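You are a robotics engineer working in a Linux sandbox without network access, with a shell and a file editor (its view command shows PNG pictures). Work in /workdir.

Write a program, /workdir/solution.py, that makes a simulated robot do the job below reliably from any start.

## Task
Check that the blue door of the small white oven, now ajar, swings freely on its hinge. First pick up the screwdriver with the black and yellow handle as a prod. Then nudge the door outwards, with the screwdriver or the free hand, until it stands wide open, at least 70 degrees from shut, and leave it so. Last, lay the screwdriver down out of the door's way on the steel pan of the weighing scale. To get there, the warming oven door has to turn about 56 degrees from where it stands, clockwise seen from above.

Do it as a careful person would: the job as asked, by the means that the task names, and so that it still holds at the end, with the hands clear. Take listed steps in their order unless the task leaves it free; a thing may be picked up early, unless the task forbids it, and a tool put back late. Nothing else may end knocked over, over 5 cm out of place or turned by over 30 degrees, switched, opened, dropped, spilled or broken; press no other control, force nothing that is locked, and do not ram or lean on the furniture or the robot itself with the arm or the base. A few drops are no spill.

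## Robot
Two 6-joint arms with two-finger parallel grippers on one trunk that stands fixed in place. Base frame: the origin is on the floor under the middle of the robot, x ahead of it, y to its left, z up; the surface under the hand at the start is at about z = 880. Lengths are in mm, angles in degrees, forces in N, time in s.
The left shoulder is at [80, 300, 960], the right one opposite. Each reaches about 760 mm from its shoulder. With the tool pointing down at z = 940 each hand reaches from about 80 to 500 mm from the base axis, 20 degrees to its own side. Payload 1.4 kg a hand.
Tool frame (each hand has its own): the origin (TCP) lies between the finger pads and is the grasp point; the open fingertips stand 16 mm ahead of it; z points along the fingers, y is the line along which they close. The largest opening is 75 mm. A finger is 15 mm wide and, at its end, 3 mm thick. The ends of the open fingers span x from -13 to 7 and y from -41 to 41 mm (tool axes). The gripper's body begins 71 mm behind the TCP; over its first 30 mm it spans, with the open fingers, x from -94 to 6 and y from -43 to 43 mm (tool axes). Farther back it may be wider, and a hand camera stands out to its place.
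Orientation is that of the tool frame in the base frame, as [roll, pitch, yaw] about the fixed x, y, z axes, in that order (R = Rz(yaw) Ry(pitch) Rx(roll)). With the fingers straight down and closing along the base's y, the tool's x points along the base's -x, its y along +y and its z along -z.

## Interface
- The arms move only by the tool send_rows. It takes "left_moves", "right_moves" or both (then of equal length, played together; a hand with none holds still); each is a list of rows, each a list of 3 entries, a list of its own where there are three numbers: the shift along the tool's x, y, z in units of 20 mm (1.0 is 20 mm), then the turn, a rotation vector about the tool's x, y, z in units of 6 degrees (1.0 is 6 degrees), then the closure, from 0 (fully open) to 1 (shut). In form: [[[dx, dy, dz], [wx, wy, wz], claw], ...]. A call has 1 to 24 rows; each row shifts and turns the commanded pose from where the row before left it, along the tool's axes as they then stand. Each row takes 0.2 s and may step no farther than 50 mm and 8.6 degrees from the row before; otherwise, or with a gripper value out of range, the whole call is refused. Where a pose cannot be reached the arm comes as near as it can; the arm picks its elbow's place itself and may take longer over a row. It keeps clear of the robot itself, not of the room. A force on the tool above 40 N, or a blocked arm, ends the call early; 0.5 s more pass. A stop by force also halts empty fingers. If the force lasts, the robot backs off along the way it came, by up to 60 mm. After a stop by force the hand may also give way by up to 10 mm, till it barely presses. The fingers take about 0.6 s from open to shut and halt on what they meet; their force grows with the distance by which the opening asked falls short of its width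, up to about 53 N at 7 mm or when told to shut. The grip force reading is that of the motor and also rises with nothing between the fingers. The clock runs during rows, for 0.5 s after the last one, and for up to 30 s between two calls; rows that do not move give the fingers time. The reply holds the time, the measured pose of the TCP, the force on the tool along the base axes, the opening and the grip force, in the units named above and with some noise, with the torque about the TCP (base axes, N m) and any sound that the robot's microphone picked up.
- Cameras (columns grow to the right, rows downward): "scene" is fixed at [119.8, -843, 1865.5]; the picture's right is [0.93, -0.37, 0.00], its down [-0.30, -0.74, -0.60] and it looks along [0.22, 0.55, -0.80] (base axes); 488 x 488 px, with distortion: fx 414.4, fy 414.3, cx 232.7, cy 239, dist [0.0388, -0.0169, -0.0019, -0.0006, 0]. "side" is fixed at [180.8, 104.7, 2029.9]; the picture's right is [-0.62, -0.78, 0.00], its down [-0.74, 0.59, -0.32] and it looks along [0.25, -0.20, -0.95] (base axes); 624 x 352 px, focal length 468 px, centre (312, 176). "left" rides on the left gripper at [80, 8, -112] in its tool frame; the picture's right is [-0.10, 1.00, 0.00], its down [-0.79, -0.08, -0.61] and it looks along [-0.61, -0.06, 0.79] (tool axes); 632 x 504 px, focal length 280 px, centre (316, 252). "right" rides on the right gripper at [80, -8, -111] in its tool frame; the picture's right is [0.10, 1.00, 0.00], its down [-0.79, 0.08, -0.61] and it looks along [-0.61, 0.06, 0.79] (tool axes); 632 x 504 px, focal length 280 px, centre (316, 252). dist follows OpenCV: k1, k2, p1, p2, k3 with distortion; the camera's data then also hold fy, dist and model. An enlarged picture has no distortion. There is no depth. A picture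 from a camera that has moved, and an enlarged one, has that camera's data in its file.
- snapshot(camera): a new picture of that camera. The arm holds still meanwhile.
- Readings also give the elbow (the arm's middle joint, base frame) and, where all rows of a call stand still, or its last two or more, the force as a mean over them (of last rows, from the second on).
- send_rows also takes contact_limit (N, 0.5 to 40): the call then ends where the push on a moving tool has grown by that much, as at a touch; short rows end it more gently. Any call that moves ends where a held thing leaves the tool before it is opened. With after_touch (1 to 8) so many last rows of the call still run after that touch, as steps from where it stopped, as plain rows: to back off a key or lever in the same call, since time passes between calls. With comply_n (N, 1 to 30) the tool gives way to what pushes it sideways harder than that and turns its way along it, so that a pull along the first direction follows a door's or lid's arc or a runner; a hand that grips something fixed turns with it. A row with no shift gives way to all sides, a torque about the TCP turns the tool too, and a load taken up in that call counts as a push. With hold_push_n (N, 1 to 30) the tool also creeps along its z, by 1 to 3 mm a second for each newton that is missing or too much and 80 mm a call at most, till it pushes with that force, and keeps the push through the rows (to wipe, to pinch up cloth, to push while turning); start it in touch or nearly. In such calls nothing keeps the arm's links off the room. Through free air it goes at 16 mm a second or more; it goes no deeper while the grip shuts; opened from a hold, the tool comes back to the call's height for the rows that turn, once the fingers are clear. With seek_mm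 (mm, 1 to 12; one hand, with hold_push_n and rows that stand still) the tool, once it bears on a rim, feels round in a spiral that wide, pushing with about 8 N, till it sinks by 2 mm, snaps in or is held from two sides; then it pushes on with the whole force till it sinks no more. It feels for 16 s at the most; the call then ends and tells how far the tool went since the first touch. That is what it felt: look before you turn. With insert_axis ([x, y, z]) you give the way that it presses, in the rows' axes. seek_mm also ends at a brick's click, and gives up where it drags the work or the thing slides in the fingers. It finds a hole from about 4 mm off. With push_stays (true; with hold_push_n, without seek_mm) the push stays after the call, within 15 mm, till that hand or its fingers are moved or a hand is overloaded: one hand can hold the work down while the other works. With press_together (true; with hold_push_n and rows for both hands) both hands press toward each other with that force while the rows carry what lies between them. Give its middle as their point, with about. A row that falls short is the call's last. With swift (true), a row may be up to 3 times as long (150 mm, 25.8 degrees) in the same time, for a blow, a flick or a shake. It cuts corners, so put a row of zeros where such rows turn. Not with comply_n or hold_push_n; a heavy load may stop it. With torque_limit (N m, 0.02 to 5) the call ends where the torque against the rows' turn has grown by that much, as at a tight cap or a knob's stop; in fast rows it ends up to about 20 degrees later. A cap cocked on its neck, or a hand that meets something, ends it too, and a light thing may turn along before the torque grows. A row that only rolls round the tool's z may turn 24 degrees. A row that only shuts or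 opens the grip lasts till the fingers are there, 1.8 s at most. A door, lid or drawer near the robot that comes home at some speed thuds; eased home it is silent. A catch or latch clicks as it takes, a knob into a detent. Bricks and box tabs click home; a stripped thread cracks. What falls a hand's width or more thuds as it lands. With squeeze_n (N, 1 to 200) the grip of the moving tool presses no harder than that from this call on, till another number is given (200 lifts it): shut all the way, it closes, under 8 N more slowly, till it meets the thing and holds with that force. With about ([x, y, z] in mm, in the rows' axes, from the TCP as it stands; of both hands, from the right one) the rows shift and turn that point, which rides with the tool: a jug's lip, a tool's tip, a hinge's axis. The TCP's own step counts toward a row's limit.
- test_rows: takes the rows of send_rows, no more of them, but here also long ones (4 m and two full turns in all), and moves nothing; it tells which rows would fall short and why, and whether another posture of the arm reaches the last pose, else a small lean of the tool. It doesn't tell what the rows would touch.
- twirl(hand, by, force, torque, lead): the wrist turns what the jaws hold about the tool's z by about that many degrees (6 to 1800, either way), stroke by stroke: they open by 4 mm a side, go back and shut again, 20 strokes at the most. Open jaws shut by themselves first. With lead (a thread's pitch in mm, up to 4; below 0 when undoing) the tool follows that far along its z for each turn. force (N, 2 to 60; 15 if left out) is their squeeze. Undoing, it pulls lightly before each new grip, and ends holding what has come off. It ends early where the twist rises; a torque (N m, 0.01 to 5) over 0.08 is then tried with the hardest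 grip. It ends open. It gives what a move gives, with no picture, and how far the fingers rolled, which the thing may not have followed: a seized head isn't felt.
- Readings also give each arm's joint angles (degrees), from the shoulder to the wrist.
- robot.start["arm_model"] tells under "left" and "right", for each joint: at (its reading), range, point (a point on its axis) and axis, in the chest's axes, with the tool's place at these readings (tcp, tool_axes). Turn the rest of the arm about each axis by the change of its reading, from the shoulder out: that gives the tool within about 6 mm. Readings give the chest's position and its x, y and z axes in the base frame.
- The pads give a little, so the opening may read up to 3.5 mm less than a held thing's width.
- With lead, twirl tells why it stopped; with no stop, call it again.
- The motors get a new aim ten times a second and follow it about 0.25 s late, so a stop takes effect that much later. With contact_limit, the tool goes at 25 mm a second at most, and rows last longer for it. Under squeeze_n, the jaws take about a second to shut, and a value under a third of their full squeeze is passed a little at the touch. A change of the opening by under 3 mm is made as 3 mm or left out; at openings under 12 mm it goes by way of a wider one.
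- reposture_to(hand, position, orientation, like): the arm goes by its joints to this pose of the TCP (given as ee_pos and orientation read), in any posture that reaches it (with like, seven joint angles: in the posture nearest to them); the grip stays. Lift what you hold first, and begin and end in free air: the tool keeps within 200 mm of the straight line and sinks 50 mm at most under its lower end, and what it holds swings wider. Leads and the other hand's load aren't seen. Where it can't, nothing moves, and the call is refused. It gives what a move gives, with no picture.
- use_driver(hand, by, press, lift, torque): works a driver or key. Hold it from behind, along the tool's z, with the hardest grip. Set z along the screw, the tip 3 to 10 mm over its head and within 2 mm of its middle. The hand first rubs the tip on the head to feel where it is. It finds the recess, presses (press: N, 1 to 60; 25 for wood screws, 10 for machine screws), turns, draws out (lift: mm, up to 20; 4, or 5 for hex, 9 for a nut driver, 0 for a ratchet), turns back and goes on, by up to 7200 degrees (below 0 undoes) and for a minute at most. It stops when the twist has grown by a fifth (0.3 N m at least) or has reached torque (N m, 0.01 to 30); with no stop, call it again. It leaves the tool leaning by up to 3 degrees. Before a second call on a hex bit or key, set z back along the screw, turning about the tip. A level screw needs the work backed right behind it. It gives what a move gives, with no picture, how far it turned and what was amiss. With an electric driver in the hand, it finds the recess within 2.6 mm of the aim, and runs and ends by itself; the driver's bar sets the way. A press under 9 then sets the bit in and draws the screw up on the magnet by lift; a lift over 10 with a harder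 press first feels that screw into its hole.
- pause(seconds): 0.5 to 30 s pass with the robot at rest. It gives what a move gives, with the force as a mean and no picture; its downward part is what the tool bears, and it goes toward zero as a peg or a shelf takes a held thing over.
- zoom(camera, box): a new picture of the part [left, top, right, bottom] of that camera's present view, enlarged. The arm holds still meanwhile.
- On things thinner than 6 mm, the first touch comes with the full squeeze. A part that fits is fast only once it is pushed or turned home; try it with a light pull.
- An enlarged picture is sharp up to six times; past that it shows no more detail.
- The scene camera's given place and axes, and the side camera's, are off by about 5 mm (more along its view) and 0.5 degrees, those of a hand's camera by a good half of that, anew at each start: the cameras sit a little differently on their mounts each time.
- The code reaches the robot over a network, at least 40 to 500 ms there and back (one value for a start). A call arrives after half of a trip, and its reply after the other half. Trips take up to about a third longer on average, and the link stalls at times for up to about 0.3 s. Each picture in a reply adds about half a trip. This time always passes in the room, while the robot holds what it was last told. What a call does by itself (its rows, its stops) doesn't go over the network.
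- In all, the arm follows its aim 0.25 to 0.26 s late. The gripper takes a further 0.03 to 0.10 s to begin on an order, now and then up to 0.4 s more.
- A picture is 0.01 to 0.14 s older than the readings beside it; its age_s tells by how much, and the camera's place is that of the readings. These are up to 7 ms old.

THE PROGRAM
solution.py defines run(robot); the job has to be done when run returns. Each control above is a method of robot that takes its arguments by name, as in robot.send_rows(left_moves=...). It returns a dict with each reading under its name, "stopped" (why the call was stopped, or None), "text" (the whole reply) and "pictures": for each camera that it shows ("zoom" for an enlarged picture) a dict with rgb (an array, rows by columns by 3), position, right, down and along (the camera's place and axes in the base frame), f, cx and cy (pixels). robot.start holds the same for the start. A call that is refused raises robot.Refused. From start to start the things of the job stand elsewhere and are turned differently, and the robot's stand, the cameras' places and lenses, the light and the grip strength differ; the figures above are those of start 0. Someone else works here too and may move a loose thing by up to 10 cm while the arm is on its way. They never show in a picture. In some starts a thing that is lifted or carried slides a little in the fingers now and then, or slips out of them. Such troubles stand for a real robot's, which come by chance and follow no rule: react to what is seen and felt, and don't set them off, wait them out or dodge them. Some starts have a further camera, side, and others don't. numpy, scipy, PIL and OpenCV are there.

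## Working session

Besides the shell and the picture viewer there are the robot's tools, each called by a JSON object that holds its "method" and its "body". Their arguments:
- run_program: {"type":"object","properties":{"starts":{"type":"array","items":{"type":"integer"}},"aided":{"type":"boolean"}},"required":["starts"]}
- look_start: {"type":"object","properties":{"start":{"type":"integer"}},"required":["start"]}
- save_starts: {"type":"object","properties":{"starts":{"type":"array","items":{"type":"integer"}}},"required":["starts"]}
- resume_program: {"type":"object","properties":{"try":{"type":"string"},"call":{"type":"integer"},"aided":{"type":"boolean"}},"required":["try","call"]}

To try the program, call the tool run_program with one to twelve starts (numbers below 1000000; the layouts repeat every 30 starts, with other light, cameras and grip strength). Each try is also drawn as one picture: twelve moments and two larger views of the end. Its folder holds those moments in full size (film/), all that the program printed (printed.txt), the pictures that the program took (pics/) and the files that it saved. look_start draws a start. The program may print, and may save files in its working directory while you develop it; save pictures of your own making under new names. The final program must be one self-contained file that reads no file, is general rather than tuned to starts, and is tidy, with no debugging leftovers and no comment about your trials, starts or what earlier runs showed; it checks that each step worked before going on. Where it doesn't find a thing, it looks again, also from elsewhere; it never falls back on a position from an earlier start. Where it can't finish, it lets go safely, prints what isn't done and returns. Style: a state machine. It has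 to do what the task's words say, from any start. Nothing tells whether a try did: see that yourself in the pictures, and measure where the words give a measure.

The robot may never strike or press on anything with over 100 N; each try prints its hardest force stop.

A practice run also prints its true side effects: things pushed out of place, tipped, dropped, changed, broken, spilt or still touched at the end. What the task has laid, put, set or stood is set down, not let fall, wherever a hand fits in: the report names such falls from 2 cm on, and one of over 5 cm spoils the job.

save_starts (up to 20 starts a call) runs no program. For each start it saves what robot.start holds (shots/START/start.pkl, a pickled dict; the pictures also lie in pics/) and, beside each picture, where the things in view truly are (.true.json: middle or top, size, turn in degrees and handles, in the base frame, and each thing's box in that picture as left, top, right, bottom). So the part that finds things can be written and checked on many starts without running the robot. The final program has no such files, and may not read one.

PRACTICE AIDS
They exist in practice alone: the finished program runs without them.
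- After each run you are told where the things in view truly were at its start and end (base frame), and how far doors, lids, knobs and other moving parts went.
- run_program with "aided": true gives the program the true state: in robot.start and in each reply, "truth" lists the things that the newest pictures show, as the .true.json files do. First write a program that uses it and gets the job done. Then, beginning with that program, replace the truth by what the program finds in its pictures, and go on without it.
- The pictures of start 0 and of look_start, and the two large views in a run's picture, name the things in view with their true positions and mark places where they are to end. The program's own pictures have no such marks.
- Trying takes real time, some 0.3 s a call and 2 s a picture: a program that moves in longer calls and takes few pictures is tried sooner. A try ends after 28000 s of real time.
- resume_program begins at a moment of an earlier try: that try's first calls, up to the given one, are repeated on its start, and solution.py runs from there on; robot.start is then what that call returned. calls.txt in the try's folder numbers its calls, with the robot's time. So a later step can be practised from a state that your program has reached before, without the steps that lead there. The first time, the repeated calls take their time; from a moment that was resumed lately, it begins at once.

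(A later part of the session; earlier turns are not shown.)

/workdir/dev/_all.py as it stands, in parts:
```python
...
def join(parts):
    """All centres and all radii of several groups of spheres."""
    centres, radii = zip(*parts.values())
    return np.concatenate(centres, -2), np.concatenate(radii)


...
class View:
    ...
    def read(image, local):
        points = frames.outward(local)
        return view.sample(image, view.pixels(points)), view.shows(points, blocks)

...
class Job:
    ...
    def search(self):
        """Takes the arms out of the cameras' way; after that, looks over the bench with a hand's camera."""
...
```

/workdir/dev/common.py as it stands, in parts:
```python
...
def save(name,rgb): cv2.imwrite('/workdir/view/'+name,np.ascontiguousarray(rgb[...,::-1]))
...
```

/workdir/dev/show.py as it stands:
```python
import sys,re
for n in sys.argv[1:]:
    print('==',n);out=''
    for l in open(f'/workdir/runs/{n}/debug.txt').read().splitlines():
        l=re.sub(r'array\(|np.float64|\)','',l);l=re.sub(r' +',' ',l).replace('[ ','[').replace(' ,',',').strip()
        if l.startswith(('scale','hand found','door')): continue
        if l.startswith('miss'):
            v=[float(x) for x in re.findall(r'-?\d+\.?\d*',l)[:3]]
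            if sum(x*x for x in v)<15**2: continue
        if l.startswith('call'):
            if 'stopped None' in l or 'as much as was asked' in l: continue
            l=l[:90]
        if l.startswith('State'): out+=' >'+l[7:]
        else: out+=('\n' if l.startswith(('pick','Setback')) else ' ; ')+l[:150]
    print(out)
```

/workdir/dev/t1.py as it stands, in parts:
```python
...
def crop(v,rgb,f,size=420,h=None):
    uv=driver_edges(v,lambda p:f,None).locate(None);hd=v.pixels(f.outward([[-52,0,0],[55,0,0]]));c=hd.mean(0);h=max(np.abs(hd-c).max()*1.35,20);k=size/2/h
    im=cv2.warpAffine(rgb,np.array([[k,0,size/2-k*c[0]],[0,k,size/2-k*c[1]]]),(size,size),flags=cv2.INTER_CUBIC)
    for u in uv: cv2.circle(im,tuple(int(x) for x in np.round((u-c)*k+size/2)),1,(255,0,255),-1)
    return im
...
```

```bash
cd /workdir; python3 dev/show.py 021_start122 021_start123; ls runs/021_start122 runs/021_start122/pics | head -60
```

```text
== 021_start122
 >survey ; found [([489.5, -284.5, 895.4], (1.6, ([489.5, -285.2, 895.3], (1.6] >assess >choose
pick 0.0 right 61.41428571428571 [-5. -0. 3.5] [-1. 0. -0.2] [0.2 0. -1. ] False >reach >aim ; seen ([8.9, -0.4, -5.1], [0.5, 0.9, -2.1] ; seen ([-1.5, -1.3, 0.2], [0., 0.1, -0.1] ; seen ([-2.2, 0.5, 5.9], [1.8, 3.3, -0.3] >grasp ; touch [2.1 -0.2 -3. ] [3.2, 0.7, 5.0] ; grip 32.5 55.9 [2.6 -0. -3.2] ; miss [-3.3 -0.9 -15.3] [0.8 1.5 -0.2] F [-5.0, -0.9, -3.6] w 32.5 t 21.4 >check_grip ; load fit [-0.9 0.5 2.6 -0.6 0.1] [-0.1 -0.5 0.7 -2.1 1.2] 0.65 91 0.96 >line_up ; prod 3.1 [6.5 25.2 128.2 -74.2 117.3 -108.2] [36. 58. 82.1 -54.8 138.7 -107.1] [21. 289.4 1033.3 85.9 271.8 945.5] ; load fit [1. 0.6 3.4 0. 0.1] [1.9 -0.4 -0.2 0.2 -0.4] 0.67 85 0.95 >push ; miss [2.3 7.7 -12.8] [-1.1 -1.4 -1.7] F [3.1, 2.6, -5.2] w 32.5 t 51.1 >check_door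 >check_grip ; load fit [-0.3 0.1 1.3 2.5 -0.7] [-0.3 -0.5 0.3 0.3 -0. ] 0.6 89 0.82 >lay
Setback: TEST DROP in lay 7 19 [418.2, -482.3, 985.6] ; call 28 stopped test drop | ["right joints allow a turn about the tool's z of: [190.0, -50
Setback: test drop >recover >withdraw >survey ; found [None, ([423.5, -495.8, 929.5], (1.6] >assess >choose
pick 0.9 right 61.41428571428571 [-5. 0.8 6.5] [-1. -0. -0.] [0. -0.1 -1. ] False >reach >aim ; seen ([0.2, 5.9, 10.8], [-14.5, 14.1, -12.2] ; seen ([-1.4, 1.9, -6.1], [3., -3.7, -0.4] ; seen ([1.1, 0.3, -16.4], [7.3, -9.1, -0.9] >choose
pick 0.3 right 61.41428571428571 [-5. -0. 3.9] [-0.9 0. -0.3] [0.3 0. -0.9] False >reach >aim ; seen None
Setback: the screwdriver is not under the hand >recover >withdraw >survey ; found [None, ([423.5, -495.8, 929.5], (1.6] >assess >choose
pick 1.0 right 61.41428571428571 [-5. 0.9 7.5] [1. -0. -0.2] [-0.2 -0.1 -1. ] False >reach >aim ; seen ([-0.7, -1.9, 21.6], [-3.9, 3.5, -8. ] ; seen ([2., 3.9, 2.4], [-0.5, 0.5, -1.7] ; seen ([0., 0.5, 0.2], [-0.3, 0.3, 0. ] >grasp ; touch [0.7 -0.6 -12.8] [6.1, -1.5, 5.1] ; grip 33.2 55.9 [1.2 -0.9 -13. ] >check_grip ; load fit [-8.8 -3.5 -11.2 0.7 -0.7] [-4.4 -6.7 -11.7 0.5 -0.5] 0.61 71 0.74 >lay ; load fit [-4.3 2.7 -0.5 -0.1 -0.2] [-1. 0.1 -0.9 0.1 -0.2] 0.65 72 0.79 ; touch [0.1 0.2 5.1] [1.3, -1.6, 2.9] >withdraw >survey ; found [([306.9, -618.4, 945.3], (1.3, ([307.1, -618.3, 945.5], (1.6] >assess >report ; Done: the door stands 86 degrees from shut ; Done: the screwdriver lies on the pan
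== 021_start123
 >survey ; found [([443.2, -271.2, 895.3], (1.6, ([443., -271.3, 895.5], (1.6] >assess >choose
pick 0.0 right 61.41428571428571 [-5. -0. 2.5] [-1. 0. -0.] [0. 0. -1.] False >reach >aim ; seen ([3.5, -7.8, 0.1], [1.5, 0.9, 0.5] ; seen ([-0.4, -0.7, -1.5], [-0.1, -0., -0. ] >grasp ; touch [1.6 0.7 -2.3] [1.5, -0.3, 5.1] ; grip 32.2 53.7 [2.7 1. -2.5] >check_grip ; load fit [-1.7 0.1 1. -0.1 0. ] [-1.6 -0.7 -2.5 0.2 -2.6] 0.77 81 0.82 >line_up ; prod 2.8 [11.1 31.9 119. -77.1 136.5 -106.1] [36.6 68.3 68. -63.7 145.4 -106.1] [21.2 289.8 1042. 85.9 288.4 967.6] ; load fit [-0.8 -1.4 1.3 1.1 -2.2] [-2.6 -2.2 -0.5 0.2 -3. ] 0.71 85 0.77 >push ; miss [3.5 10.5 -13.3] [-0.4 -2.2 -1.5] F [6.4, 6.2, -5.6] w 32.0 t 53.1 >check_door >check_grip ; load fit [1.6 1.2 1.6 0.9 -2. ] [-1.2 2.1 1. 0.8 -2.4] 0.7 86 0.74 >lay
Setback: TEST DROP in lay 13 21 [423.2, -582.7, 993.3] ; call 26 stopped test drop | ["right joints allow a turn about the tool's z of: [50.0, -20.
Setback: test drop >recover >withdraw >survey ; found [([416.4, -581.2, 945.6], (1.4, ([416.9, -580.1, 945.6], (1.6] >assess >choose
pick 2.9 right 47.41428571428571 [-5. 2.1 8.5] [1. 0. 0.] [0. -0.2 -1. ] False >reach >aim ; seen ([-7.8, -14., 4.6], [-0.6, 0.4, -1. ] ; seen ([-0.5, -0.1, -1. ], [-0.4, 0.2, -0.1] >grasp ; touch [1.5 0. -4. ] [0.4, -2.0, 4.2] ; grip 31.5 54.6 [2.4 -0.2 -5.4] >check_grip ; load fit [-1.2 0.5 -5. 0. 0. ] [2.3 -4. -2.5 -0.4 -0.9] 0.72 69 0.67 >lay ; load fit [-2.3 0.8 -1.8 -0.4 0.2] [1.1 -0.3 0. 0.2 -0.4] 0.77 69 0.56 ; touch [0.3 -1.6 5.4] [1.8, -3.3, 4.7] >withdraw >survey ; found [([367.3, -673., 945.5], (1.6, ([366.5, -671.5, 945.5], (1.5] >assess >report ; Done: the door stands 86 degrees from shut ; Done: the screwdriver lies on the pan
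runs/021_start122:
calls.txt
debug.txt
film
film.png
log.pkl
pics
printed.txt
solution.py

runs/021_start122/pics:
000_left.json
000_left.png
000_right.json
000_right.png
000_scene.json
000_scene.png
000_side.json
000_side.png
001_scene.json
001_scene.png
002_side.json
002_side.png
007_right.json
007_right.png
009_right.json
009_right.png
011_right.json
011_right.png
017_right.json
017_right.png
023_right.json
023_right.png
029_scene.json
029_scene.png
030_side.json
030_side.png
031_right.json
031_right.png
044_scene.json
044_scene.png
045_side.json
045_side.png
050_right.json
050_right.png
054_right.json
054_right.png
057_right.json
057_right.png
063_right.json
063_right.png
067_scene.json
067_scene.png
068_side.json
068_side.png
074_right.json
074_right.png
077_right.json
077_right.png
079_right.json
```

View /workdir/runs/021_start122/film.png

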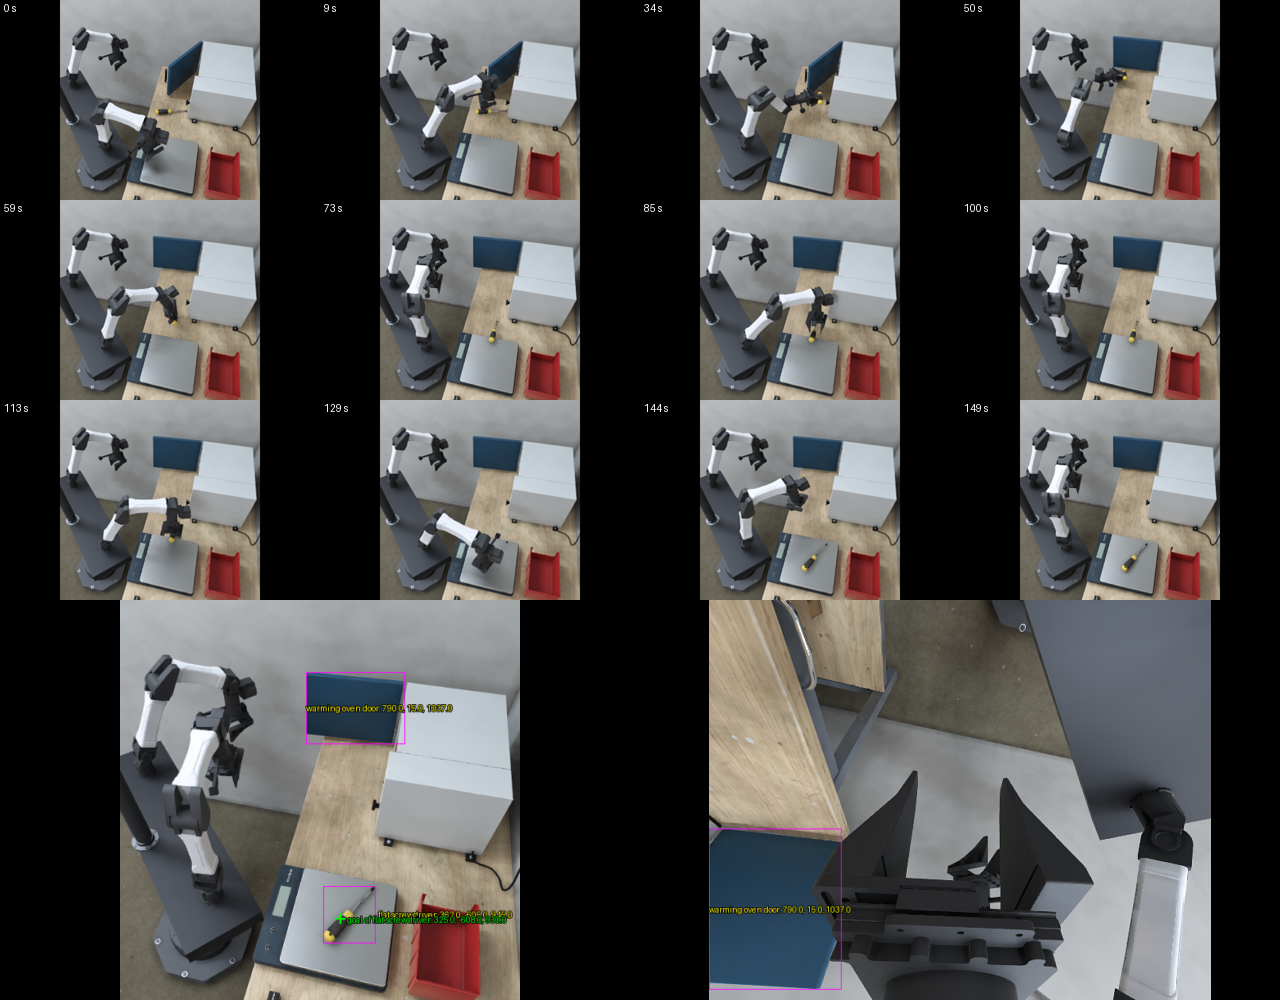

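```bash
cd /workdir; python3 - <<'E'
import glob,re
for d in sorted(glob.glob('runs/0[01][0-9]_start*')):
    if not d[5:8] in ('009','011','012','018','019'): continue
    try: L=open(d+'/debug.txt').read().splitlines()
    except: continue
    st='';out=[];tg=None;t=None
    for i,l in enumerate(L):
        if l.startswith('State'): st=l[7:]
        m=re.search(r' t ([\d.]+)$',l)
        if m: t=float(m.group(1))
        if l.startswith('  grip'): tg=t
        if l.startswith('Setback'): out.append(f'{st}@{t}(grip {tg}):{l[9:45]}')
    if out: print(d[5:],' | '.join(out))
E
```

```text
009_start0 grasp@24.1(grip 16.0):stopped in row 3 (right hand): the h
009_start16 grasp@21.0(grip 12.3):the fingers have missed the screwdri | aim@39.3(grip 12.3):the screwdriver is not under the han | aim@57.9(grip 12.3):the screwdriver is not under the han | aim@76.1(grip 12.3):the screwdriver is not under the han
009_start5 grasp@43.1(grip 34.5):the hand did not arrive | relay@43.1(grip 34.5):stopped in row 14 (left hand): the h | grasp@76.4(grip 67.6):stopped in row 4 (left hand): the he | withdraw@76.4(grip 67.6):stopped in row 1 (left hand): the he | grasp@106.5(grip 97.8):the hand did not arrive | grasp@193.7(grip 184.6):the hand did not arrive | grasp@232.8(grip 232.8):stopped in row 6 (right hand): the h
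011_start16 grasp@22.6(grip 13.4):the fingers have missed the screwdri | grasp@91.2(grip 83.4):stopped in row 3 (right hand): the h | grasp@117.7(grip 110.1):stopped in row 4 (right hand): the h | relay@146.0(grip 137.2):stopped in row 6 (right hand): the h
011_start21 grasp@26.9(grip 18.7):stopped in row 3 (right hand): the h | grasp@67.4(grip 59.1):stopped in row 4 (right hand): the h
012_start60 grasp@27.3(grip 18.3):the fingers have missed the screwdri
012_start61 line_up@20.5(grip 11.7):stopped in row 5 (right hand): the h
012_start67 grasp@21.1(grip 12.4):stopped in row 3 (right hand): the h
012_start68 grasp@26.0(grip 26.0):stopped in row 6 (right hand): the h | grasp@50.7(grip 50.7):stopped in row 6 (right hand): the h
012_start70 grasp@19.2(grip 10.9):stopped in row 2 (right hand): the h | grasp@82.2(grip 82.2):stopped in row 6 (right hand): the h
019_start101 aim@10.7(grip None):the screwdriver is not under the han | lay@74.6(grip 34.3):TEST DROP in lay 11 18 [606.2, -260. | lay@74.6(grip 34.3):test drop | grasp@115.4(grip 104.9):the fingers have missed the screwdri
019_start103 lay@51.6(grip 12.0):TEST DROP in lay 16 20 [618.7, -296. | lay@51.6(grip 12.0):test drop
019_start108 lay@43.3(grip 11.8):TEST DROP in lay 12 15 [562.0, -385. | lay@43.3(grip 11.8):test drop
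019_start113 push@35.6(grip 13.7):TEST DROP in push 17 20 [537.5, -266 | check_grip@47.6(grip 13.7):the screwdriver has left the hand
019_start92 line_up@22.0(grip 12.0):stopped in row 6 (right hand): the h | lay@87.7(grip 51.4):TEST DROP in lay 10 19 [597.7, -274. | lay@87.7(grip 51.4):test drop
019_start93 push@40.1(grip 16.4):TEST DROP in push 8 21 [559.7, -329. | check_grip@50.7(grip 16.4):the screwdriver has left the hand
019_start96 push@31.1(grip 11.0):TEST DROP in push 17 21 [556.7, -305
019_start99 push@30.3(grip 11.0):TEST DROP in push 7 20 [575.4, -320.
```

```bash
cd /workdir; python3 dev/show.py 011_start16 011_start21 012_start68 012_start70 | cut -c1-900; ls runs | cut -c1-3 | uniq -c; cat runs/012_start68/printed.txt | head -20
```

```text
== 011_start16
 >survey ; found [([579.4, -383.1, 895.5], (1.4, ([577.6, -383.1, 895.5], (1.4] >assess >choose ; costs inf 9.715821268577976
pick 6.5 right 36.0 [70. -0.9 6.9] [-1. -0. 0.2] [-0.2 0.1 -1. ] True >reach >aim ; seen ([-3., 10.5, 1.4], [1.1, -0.9, 2.6] ; seen None >grasp ; touch [3. 0.1 -5.5] [0.5, -2.4, 4.6] ; grip 0.0 39.8 [2.5 1.1 -7.9] ; miss [-9.4 7.7 -21.5] [4.5 -1.2 0.7] F [4.9, -2.2, -1.2] w 35.9 t 21.7
Setback: the fingers have missed the screwdriver >recover >withdraw >survey ; found [([596.2, -317.8, 895.5], (1.4, ([595.4, -316.6, 895.5], (1.4] >assess >choose ; costs 34.892260989859395 10.386282224466072
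pick 7.2 right 36.0 [90. -0. 6.] [-0.9 0. 0.3] [-0.3 0. -0.9] True >reach >aim ; seen ([-5.2, 7.4, -0.4], [0.3, -0.3, 1.3] ; seen ([0.2, 2.9, 0.6], [0.4, -0.4, 0.3] >grasp ; touch [0. 0. -6.4] [-1.7, -1.0, 5.0] ; grip 5.2 51.5 [0.4 0. -6.4] ; miss [-2.9 4.7 -24.8] [2.5 -1. 1.1] F [0.4, 0.8, -2.2] w 5.2 t 53.0 >check_grip ; load fit [-2.1 -1.2 1.5 0.6 0. ] [-0.7 1.1 4.7 0.3 -0.8] 0.9 50 0.84 >relay ; load fit [-1.6 -1.6 -2.3 0.8 0. ] [0.2 -0. 0.1 -0.1 -1.1] 0.9 49 0.81 ; touch [2.6 1. 1.9] [-2.1, -0.3, 2.0] >withdraw >survey ; found [([531.3, -277.7, 895.5], (1.4, ([529.8, -276.5, 895.6], (1.4] >assess >choose
pick 0.2 right 61.41428571428571 [-5. -0. 3.9] [0.9 0. -0.3] [-0.3 0. -0.9] False >reach >aim ; seen ([-1.4, -4., -0.5], [0.9, -0.5, 1.3] ; seen ([0.2, 0.8, -0.1], [1., -0.6, -0. ] >grasp ; touch [3.4 -1.1 -3.6] [3.1, -1.1, 4.8] ; grip 33.3 52.3 [4.2 -0.5 -3.7] ; miss [-3.1 3.9 -15.9] [-1.5 1.1 0.7] F [-3.7, 1.0, -2.2] w 33.3 t 91.2 ; call 56 stopped stopped in row 3 (right hand: the held thing left the tool; the commanded 
Setback: stopped in row 3 (right hand: the held thing left the tool; the commanded pose is now the measured one >recover >withdraw >survey ; found [([578.9, -316.3, 895.5], (1.4, ([578., -315., 895.5], (1.4] >assess >choose ; costs 14.175526239084174 9.410360524945535
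pick 6.6 right 46.72 [4. -4.5 11.8] [1. 0.1 -0.2] [-0.2 0.4 -0.9] False >reach >aim ; seen ([-4.9, -5.5, 4.8], [-2.1, 2.2, -0.4] ; seen ([0.5, 3.1, -0. ], [0.2, -0.2, 0.4] >grasp ; touch [4.4 -2.8 -7.7] [4.0, 1.8, 5.8] ; grip 32.6 52.1 [4.3 -2.5 -8.8] ; miss [-1.4 -2.6 -26.3] [-1.7 1.7 -0.6] F [-0.3, -0.9, -1.9] w 32.6 t 117.7 ; call 71 stopped stopped in row 4 (right hand: the held thing left the tool; the commanded 
Setback: stopped in row 4 (right hand: the held thing left the tool; the commanded pose is now the measured one >recover >withdraw >survey ; found [([603.1, -347.6, 895.6], (1.4, ([602.3, -348.1, 895.5], (1.4] >assess >choose ; costs inf 12.263870772383832
pick 9.3 right 36.0 [130. 0. 3.9] [0.9 0. -0.3] [-0.3 0. -0.9] True >reach >aim ; seen ([-7.5, 0.7, -1.4], [1.3, -1.8, 1.5] ; seen ([0.4, -0.3, -1.1], [-1., 1.3, 0. ] >grasp ; touch [2.2 -2.4 -0.1] [0.7, -1.3, 5.5] ; grip 5.2 51.9 [1.3 0.4 -0.4] ; miss [-3.5 3.3 -23.1] [-1.7 1.5 1.1] F [0.9, 0.5, -2.9] w 5.2 t 144.8 >check_grip ; load fit [3.5 1.9 -4.6 -5.9 -0. ] [2.8 0.8 -4.3 -3.7 1.2] 0.64 14 0.29 >relay ; call 90 stopped stopped in row 6 (right hand: the held thing left the tool; the commanded 
Setback: stopped in row 6 (right hand: the held thing left the tool; the commanded pose is now the measured one >recover >withdraw >survey ; found [([546.7, -311.3, 895.5], (1.4, ([544.7, -310., 895.5], (1.3] >assess >choose
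pick 2.0 right 47.41428571428571 [-5. -0.8 6.6] [1. 0. -0.2] [-0.2 0.1 -1. ] False >reach >aim ; seen ([-2.9, -4.6, 1.9], [-0.3, 0.3, 1. ] ; seen ([0.1, 0.7, 0.1], [0.2, -0.2, 0.1] >grasp ; touch [1.7 -1.2 -5.1] [5.3, -0.3, 5.1] ; grip 33.3 52.2 [-0. -0.1 -6.1] >check_grip ; load fit [-10.2 0. -7.2 -1. 0.5] [-1.8 -4.1 -2.4 -0. 0.2] 0.71 80 0.76 >line_up ; prod 4.8 [6.7 12.9 120.6 -38.3 140.7 69.1] [34.3 45.5 75.4 -13.7 156.9 81. ] [21.1 284.6 990.5 85.9 272.2 944.7] ; load fit [-3. -0.2 -0.5 1.2 -1. ] [-1.8 0.3 0. -0.3 -0.3] 0.71 79 0.69 >push ; miss [3.3 10.7 -11. ] [-0.2 1.4 -0.1] F [5.1, 3.6, -2.1] w 32.2 t 201.3 >check_door >check_grip ; load fit [-1.4 -0.8 1.5 -2. 0.1] [1.8 -2.7 2.1 -0.3 -0.2] 0.59 79 0.66 >lay ; load fit [-0.1 -0.9 -5. 0.4 -1.4] [-0.8 3.2 -7.2 0.4 -1. ] 0.74 70 0.74 ; touch [-0.8 -4.4 5.6] [5.1, -3.1, 4.3] >withdraw >survey ; found [([431.4, -682.4, 945.7], (1.3, (
== 011_start21
 >survey ; found [([649.5, -238.3, 895.6], (1.6, ([648.6, -238.8, 895.6], (1.2] >assess >choose ; costs inf 8.296048896012186
pick 5.7 right 46.72 [4. -0.8 6.3] [0.8 0.1 -0.6] [-0.6 0.1 -0.8] True >reach >aim ; seen ([6., 64.3, 14.5], [0.6, -3., 4.1] >choose ; costs inf 11.233607796775194
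pick 8.7 right 36.0 [110. 0.8 6.4] [0.9 -0. -0.3] [-0.3 -0.1 -0.9] True >reach >aim ; seen ([-5.5, 0.2, 15.3], [0.3, -1.4, -1.6] ; seen ([-2.5, -1.1, 0.6], [0., -0., -0.3] >grasp ; touch [9.9 2. -9.7] [1.9, -0.3, 2.4] ; grip 5.0 56.2 [10.1 1.8 -12. ] ; miss [-4.1 1.5 -20.7] [0. 2.8 0.5] F [4.6, 0.2, -1.5] w 5.0 t 26.9 ; call 17 stopped stopped in row 3 (right hand: the held thing left the tool; the commanded 
Setback: stopped in row 3 (right hand: the held thing left the tool; the commanded pose is now the measured one >recover >withdraw >survey ; found [([638.8, -172.2, 895.6], (1.5, ([639.6, -169.3, 895.6], (1.3] >assess >choose ; costs inf 10.899789248794185
pick 8.5 right 36.0 [110. 0. 3.9] [0.9 0. -0.3] [-0.3 0. -0.9] True >reach >aim ; seen ([3.7, 3., 10.1], [0.6, -4.2, 1. ] ; seen ([6.7, 2.4, -4.1], [0.5, -3.8, -0.2] ; seen ([-13., -0.4, 6.1], [-0.6, 4.1, 1.3] >choose ; costs inf 10.871433255123243
pick 8.5 right 36.0 [110. 0. 3.9] [0.9 0. -0.3] [-0.3 0. -0.9] True >reach >aim ; seen ([5.1, -1.5, 10.1], [0.6, -4.3, -1. ] ; seen ([1., 0.6, -0.9], [0.3, -2.4, 0.3] >grasp ; touch [4.2 0.5 6.8] [-0.1, 0.0, 4.7] ; grip 4.8 56.3 [4. 2.9 6.2] ; miss [-3.7 -2.5 -25.9] [0.5 3.3 -0.1] F [-3.2, -0.9, -4.0] w 4.8 t 67.4 ; call 44 stopped stopped in row 4 (right hand: the held thing left the tool; the commanded 
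Setback: stopped in row 4 (right hand: the held thing left the tool; the commanded pose is now the measured one >recover >withdraw >survey ; found [([620.1, -177.3, 895.6], (1.6, ([622.3, -175.5, 895.6], (1.1] >assess >choose ; costs inf 6.679943087038905
pick 5.2 right 44.879999999999995 [14. 2.4 9.5] [0.9 -0.1 -0.5] [-0.5 -0.2 -0.8] True >reach >aim ; seen ([5.1, 4.8, 10.1], [0.6, -5.4, 2.8] ; seen ([-2.6, 0.9, 0.7], [0., -0.3, -0.1] >grasp ; touch [10.1 1.1 -4. ] [0.3, -0.4, 2.6] ; grip 29.4 56.0 [10.4 1.5 -4.7] ; miss [-1.9 3. -27.6] [0.4 2.7 0.8] F [1.8, 0.2, -3.0] w 29.4 t 94.5 >check_grip ; load fit [0. 0.6 -0. 4.1 1.6] [7.9 -2.3 -0.5 3.2 1.3] 0.49 75 0.61 >relay ; load fit [1.4 2.4 -0.4 1.1 -0.4] [3.3 0.6 0.5 -0.7 0.5] 0.56 72 0.77 ; touch [2.1 -0.8 6.4] [2.9, -0.9, 4.0] >withdraw >survey ; found [([554.6, -241.8, 895.3], (1.6, ([557.5, -238.8, 895.6], (1.2] >assess >choose
pick 0.2 right 61.41428571428571 [-5. -0. 3.9] [0.9 0. -0.3] [-0.3 0. -0.9] False >reach >aim ; seen ([9., 5.8, 0.9], [2.4, -4.3, 0.5] ; seen ([-4., -0.8, 2.3], [0.6, -1.1, 0.3] >grasp ; touch [8.3 0.6 -1. ] [1.8, -1.3, 5.1] ; grip 29.4 56.1 [8.8 2.6 -1. ] ; miss [-1.1 1.5 -26.2] [-0.7 2.2 0.6] F [8.3, 1.3, -0.9] w 29.4 t 133.3 >check_grip ; load fit [7.7 -0.2 -1.8 4.7 1. ] [8.7 1.4 -2. 2.9 1.9] 0.66 74 0.63 >line_up ; prod 1.4 [14.2 35. 122.3 -64.3 156.1 85. ] [34.9 64.4 70.1 -58.6 158.3 67.5] [26. 288.8 947.3 85.9 290.1 948.9] ; load fit [1.8 1.9 2.2 1.9 -0.5] [0.6 1.4 0.5 -1.5 2.9] 0.55 75 0.6 >push ; miss [3.1 7.8 -13.4] [-0.1 1.6 -1.5] F [4.9, 4.5, -4.2] w 28.6 t 161.1 >check_door >check_grip ; load fit [-4.7 4. -4.4 -1.2 0.8] [0.4 1.4 -3.2 -0.8 1.7] 0.52 75 0.59 >lay ; load fit [5.3 -0.8 -6.6 -1.1 1.5] [2.8 -0.2 -8.7 -1. 3. ] 0.62 69 0.66 ; touch [-1.3 0.2 1.1] [-0.3, 0.9, 0.5] >wi
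== 012_start68
 >survey ; found [([333.6, -432., 895.6], (1.5, None] >search >survey ; found [([334.4, -432.5, 895.4], (1.6, ([334.3, -430.5, 895.5], (1.4] >search >survey ; found [([334.1, -432.5, 895.4], (1.6, ([334.4, -430.3, 895.4], (1.4] >search >survey ; found [([334.3, -432.5, 895.4], (1.6, ([334.8, -430.9, 895.5], (1.4] >search >survey ; found [([334.4, -432.8, 895.4], (1.6, ([334.9, -431., 895.4], (1.4] >search >assess >choose
pick 1.4 right 61.8 [-14. -1. 8.5] [-1. -0. 0.2] [-0.2 0.1 -1. ] False >reach >aim ; seen ([-5.8, 1.5, -4.4], [-0.3, -0.3, -0.8] ; seen ([1.2, -1.9, -3. ], [-0.4, -0.3, 0.6] >grasp ; touch [0.3 -0.8 4.8] [0.4, -2.0, 4.7] ; grip 33.7 56.9 [-1. -0.8 3.4] ; call 35 stopped stopped in row 6 (right hand: the held thing left the tool; the commanded 
Setback: stopped in row 6 (right hand: the held thing left the tool; the commanded pose is now the measured one >recover >withdraw >survey ; found [([340.5, -417.4, 895.5], (1.6, ([340., -414.4, 895.5], (1.5] >assess >choose
pick 0.4 right 61.41428571428571 [-5. -0. 4.5] [-1. 0. 0.2] [-0.2 0. -1. ] False >reach >aim ; seen ([2.8, -1.8, -4.7], [-0.3, -0.2, 3.1] ; seen ([0.5, -0.9, -2.9], [-0.9, -0.7, 0.8] >grasp ; touch [0.3 0.9 5.2] [1.3, -0.8, 4.3] ; grip 32.7 56.9 [0.8 1.3 5.1] ; call 50 stopped stopped in row 6 (right hand: the held thing left the tool; the commanded 
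Setback: stopped in row 6 (right hand: the held thing left the tool; the commanded pose is now the measured one >recover >withdraw >survey ; found [([342.4, -412.8, 895.5], (1.6, ([342.8, -410.4, 895.5], (1.5] >assess >choose
pick 0.2 right 61.41428571428571 [-5. -0. 4.5] [-1. 0. 0.2] [-0.2 0. -1. ] False >reach >aim ; seen ([2.4, -2., -4.4], [-0.3, -0.2, 2.8] ; seen ([1., -0.4, -4.2], [-1.1, -0.8, 0.8] >grasp ; touch [1.5 -0.5 5.8] [1.5, -1.2, 4.8] ; grip 32.3 57.3 [0.5 -0.5 6. ] >check_grip ; load fit [-6. 0. 11.2 1.7 -0.7] [-1.3 -8.1 10.3 1.3 -0.2] 0.72 92 0.5 >line_up ; prod 5.1 [2.3 9.7 138.4 -58. 126.3 -108.6] [37. 40.7 98.7 -43.2 156. -107.8] [20.9 283.2 1000.3 86. 258.8 945.1] ; load fit [-6.6 -0.5 6. 0.1 0. ] [-2.9 -2.9 0.4 -1.5 -0.3] 0.67 93 0.84 >push >check_door >check_grip ; load fit [0.2 -2.2 1.4 0. -0.8] [-1.4 -2.9 -3.4 0.5 0.9] 0.75 95 0.73 >lay ; load fit [1. -1. 10.2 -1.3 -0.1] [3.9 -1.2 9.7 0.1 -0.4] 0.76 92 0.84 ; touch [-0.4 -0.9 3.4] [3.0, -4.4, 5.0] >withdraw >survey ; found [([195.6, -656.7, 945.4], (1.4, ([193.8, -655., 945.4], (1.2] >assess >report ; Done: the door stands 85 degrees 
== 012_start70
 >survey ; found [([464.1, -437.6, 895.4], (1.5, ([464.8, -439.8, 895.6], (1.6] >assess >choose
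pick 0.9 right 61.41428571428571 [-5. 0.8 6.5] [1. 0. 0.] [0. -0.1 -1. ] False >reach >aim ; seen ([4.9, -3.4, -0.3], [-0.8, -0.3, 1. ] ; seen ([-1.5, -0.1, -0.3], [-0.6, -0.2, -0.1] >grasp ; touch [2. -0.3 -1.1] [2.1, -2.0, 4.4] ; grip 31.9 55.5 [-1.7 -0.1 -3. ] ; call 13 stopped stopped in row 2 (right hand: the held thing left the tool; the commanded 
Setback: stopped in row 2 (right hand: the held thing left the tool; the commanded pose is now the measured one >recover >withdraw >survey ; found [([519.6, -424.1, 895.3], (1.6, ([519.9, -424.1, 895.5], (1.6] >assess >choose ; costs 20.078353391571824 7.644089419816504
pick 4.7 right 58.879999999999995 [14. -0. 6.9] [-0.8 0.2 0.5] [-0.5 0.1 -0.9] True >reach >aim ; seen ([4.5, -2., -1.8], [0.7, 0.4, 0.1] ; seen ([-2.6, -1.3, -0.1], [-0.2, -0.1, -0.2] >grasp ; touch [2.7 0.4 0.5] [-0.2, 1.9, 4.9] ; grip 31.4 55.5 [3.5 0.2 -0.1] ; miss [-4. -3.1 -23.4] [-2. -1.3 -1.4] F [-0.5, -0.5, -2.6] w 31.4 t 49.1 >check_grip ; load fit [1. -2.4 2.5 -11.8 0.1] [-0. -0.8 2.2 -7.7 0.8] 0.81 83 0.53 >relay ; load fit [-2.3 -1.7 -3.7 -1.6 -0. ] [-0.4 0.1 -1.3 0.3 1.2] 0.74 82 0.73 ; touch [-0.1 -0.2 -5.7] [0.9, -0.4, 3.2] ; miss [-3.5 -1.8 -15.1] [-1.2 0.9 -0.7] F [0.8, -0.2, -1.8] w 55.3 t 65.0 >withdraw >survey ; found [([396., -437.1, 895.4], (1.6, ([396.1, -435.7, 895.6], (1.6] >assess >choose
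pick 0.1 right 61.41428571428571 [-5. -0. 4.5] [-1. 0. 0.2] [-0.2 0. -1. ] False >reach >aim ; seen ([2.9, -2.7, -7.1], [1.5, -0.4, -0.5] ; seen ([-1.7, 0.5, 0.5], [-2.1, 0.6, -0.4] >grasp ; touch [1.3 -3.2 5.1] [1.1, 0.8, 4.7] ; grip 33.1 55.9 [5.3 -4.2 4.4] ; call 52 stopped stopped in row 6 (right hand: the held thing left the tool; the commanded 
Setback: stopped in row 6 (right hand: the held thing left the tool; the commanded pose is now the measured one >recover >withdraw >survey ; found [([397.1, -439.3, 895.4], (1.6, ([396.8, -438.9, 895.6], (1.6] >assess >choose
pick 0.1 right 61.41428571428571 [-5. -0. 4.5] [-1. 0. 0.2] [-0.2 0. -1. ] False >reach >aim ; seen ([3.5, -1.8, -7.3], [1.4, -0.3, -0.3] ; seen ([-2.1, 0.2, 0.5], [-2.4, 0.5, -0.4] >grasp ; touch [3.5 -0.6 5.7] [2.8, 1.7, 4.6] ; grip 32.9 56.2 [5.9 -1.4 5.3] ; miss [-7.1 0.4 -16. ] [-2.4 -0.1 -0.5] F [-4.3, 0.5, -3.9] w 31.7 t 116.1 >check_grip ; load fit [-5.7 -0.8 14. 3. 0.1] [-1. -7.7 13. 3.2 0.8] 0.65 93 0.43 >line_up ; prod 5.2 [8.6 10.6 117.5 -15.5 134.3 -93.7] [36.6 52.7 53.8 30.1 150.6 -65. ] [21.1 289.6 987.9 86. 259. 945. ] ; load fit [-2.2 -0.2 -0.2 -1.7 -0.1] [0.5 -3.4 -3.9 -0.3 0.2] 0.78 93 0.86 >push >check_door >check_grip ; load fit [-1.7 -0.1 4.4 0.2 0.5] [0.1 -1.7 -0.7 -1.4 0.7] 0.8 93 0.92 >lay ; load fit [-1.6 -0.5 7.1 -1.3 0.1] [-0.7 -0.6 4.1 -1. 1.4] 0.76 97 0.84 ; touch [-0.5 -0.5 3.7] [4.4, -4.8, 4.7] >withdraw >survey ; found [([263.9, -645.1, 945.3], (1.4, ([26
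      1 003
      2 004
      1 005
      4 006
      1 007
      1 008
      6 009
      1 010
     10 011
     10 012
     10 018
      8 019
      8 020
      2 021
survey search survey search survey search survey search survey search assess choose reach aim grasp recover withdraw survey assess choose reach aim grasp recover withdraw survey assess choose reach aim grasp check_grip line_up push check_door check_grip lay withdraw survey assess report
Setback: stopped in row 6 (right hand): the held thing left the tool; the commanded pose is now the measured one
Setback: stopped in row 6 (right hand): the held thing left the tool; the commanded pose is now the measured one
```

```bash
cd /workdir; sed -n 28,75p runs/012_start68/calls.txt | cut -c1-170; ls runs/012_start68/pics | grep png | tr '\n' ' '; grep -n "call" runs/012_start68/debug.txt | cut -c1-420 | head -12
```

```text
28 21.9 s test_rows
29 23.9 s send_rows
30 24.0 s snapshot
31 26.0 s send_rows
32 26.1 s snapshot
33 30.7 s send_rows
34 31.9 s send_rows
35 33.9 s send_rows
36 35.3 s send_rows
37 35.7 s test_rows
38 39.5 s send_rows
39 39.5 s snapshot
40 39.7 s snapshot
41 43.1 s send_rows
42 43.6 s test_rows
43 47.8 s send_rows
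44 47.9 s snapshot
45 50.0 s send_rows
46 50.7 s send_rows
47 50.8 s snapshot
48 55.4 s send_rows
49 56.6 s send_rows
50 58.4 s send_rows
51 59.8 s send_rows
52 60.2 s test_rows
53 64.2 s send_rows
54 64.3 s snapshot
55 64.4 s snapshot
56 67.9 s send_rows
57 68.4 s test_rows
58 72.6 s send_rows
59 72.7 s snapshot
60 74.9 s send_rows
61 75.0 s snapshot
62 79.6 s send_rows
63 80.8 s send_rows
64 82.6 s send_rows
65 83.5 s send_rows
66 83.6 s snapshot
67 85.3 s test_rows
68 90.0 s send_rows
69 94.8 s send_rows
70 94.9 s snapshot
71 102.1 s send_rows
72 109.4 s send_rows
73 110.8 s send_rows
74 110.9 s snapshot
75 111.0 s snapshot
000_left.png 000_right.png 000_scene.png 000_side.png 001_scene.png 002_side.png 006_scene.png 007_side.png 010_scene.png 011_side.png 014_right.png 015_right.png 016_scene.png 017_side.png 020_right.png 021_right.png 022_scene.png 023_side.png 026_right.png 027_right.png 032_right.png 034_right.png 043_scene.png 044_side.png 049_right.png 052_right.png 061_scene.png 062_side.png 067_right.png 069_right.png 075_right.png 081_right.png 087_scene.png 088_side.png 089_right.png 094_scene.png 095_side.png 096_right.png 107_scene.png 108_side.png 50:  call 35 stopped stopped in row 6 (right hand): the held thing left the tool; the commanded pose is now the measured one | ["right joints allow a turn about the tool's z of: [100.0, -140.0]", 'stopped in row 6 (right hand): the held thing left the tool; the commanded pose is now the measured one']
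74:  call 50 stopped stopped in row 6 (right hand): the held thing left the tool; the commanded pose is now the measured one | ["right joints allow a turn about the tool's z of: [90.0, -150.0]", 'stopped in row 6 (right hand): the held thing left the tool; the commanded pose is now the measured one']
```

```bash
cd /workdir; python3 - <<'E'
from PIL import Image
ims=[Image.open(f'runs/012_start68/pics/{n}_right.png').convert('RGB').crop((166,130,466,430)).resize((450,450),Image.LANCZOS) for n in ('069','075','081','089','096')]
import glob
f=sorted(glob.glob('runs/021_start122/pics/*_right.png'))
ims.append(Image.open('runs/021_start122/pics/017_right.png').convert('RGB').crop((166,130,466,430)).resize((450,450),Image.LANCZOS))
W=Image.new('RGB',(1350,900))
for i,im in enumerate(ims): W.paste(im,(450*(i%3),450*(i//3)))
W.save('view/a.png')
E
```

```text
(no output)
```

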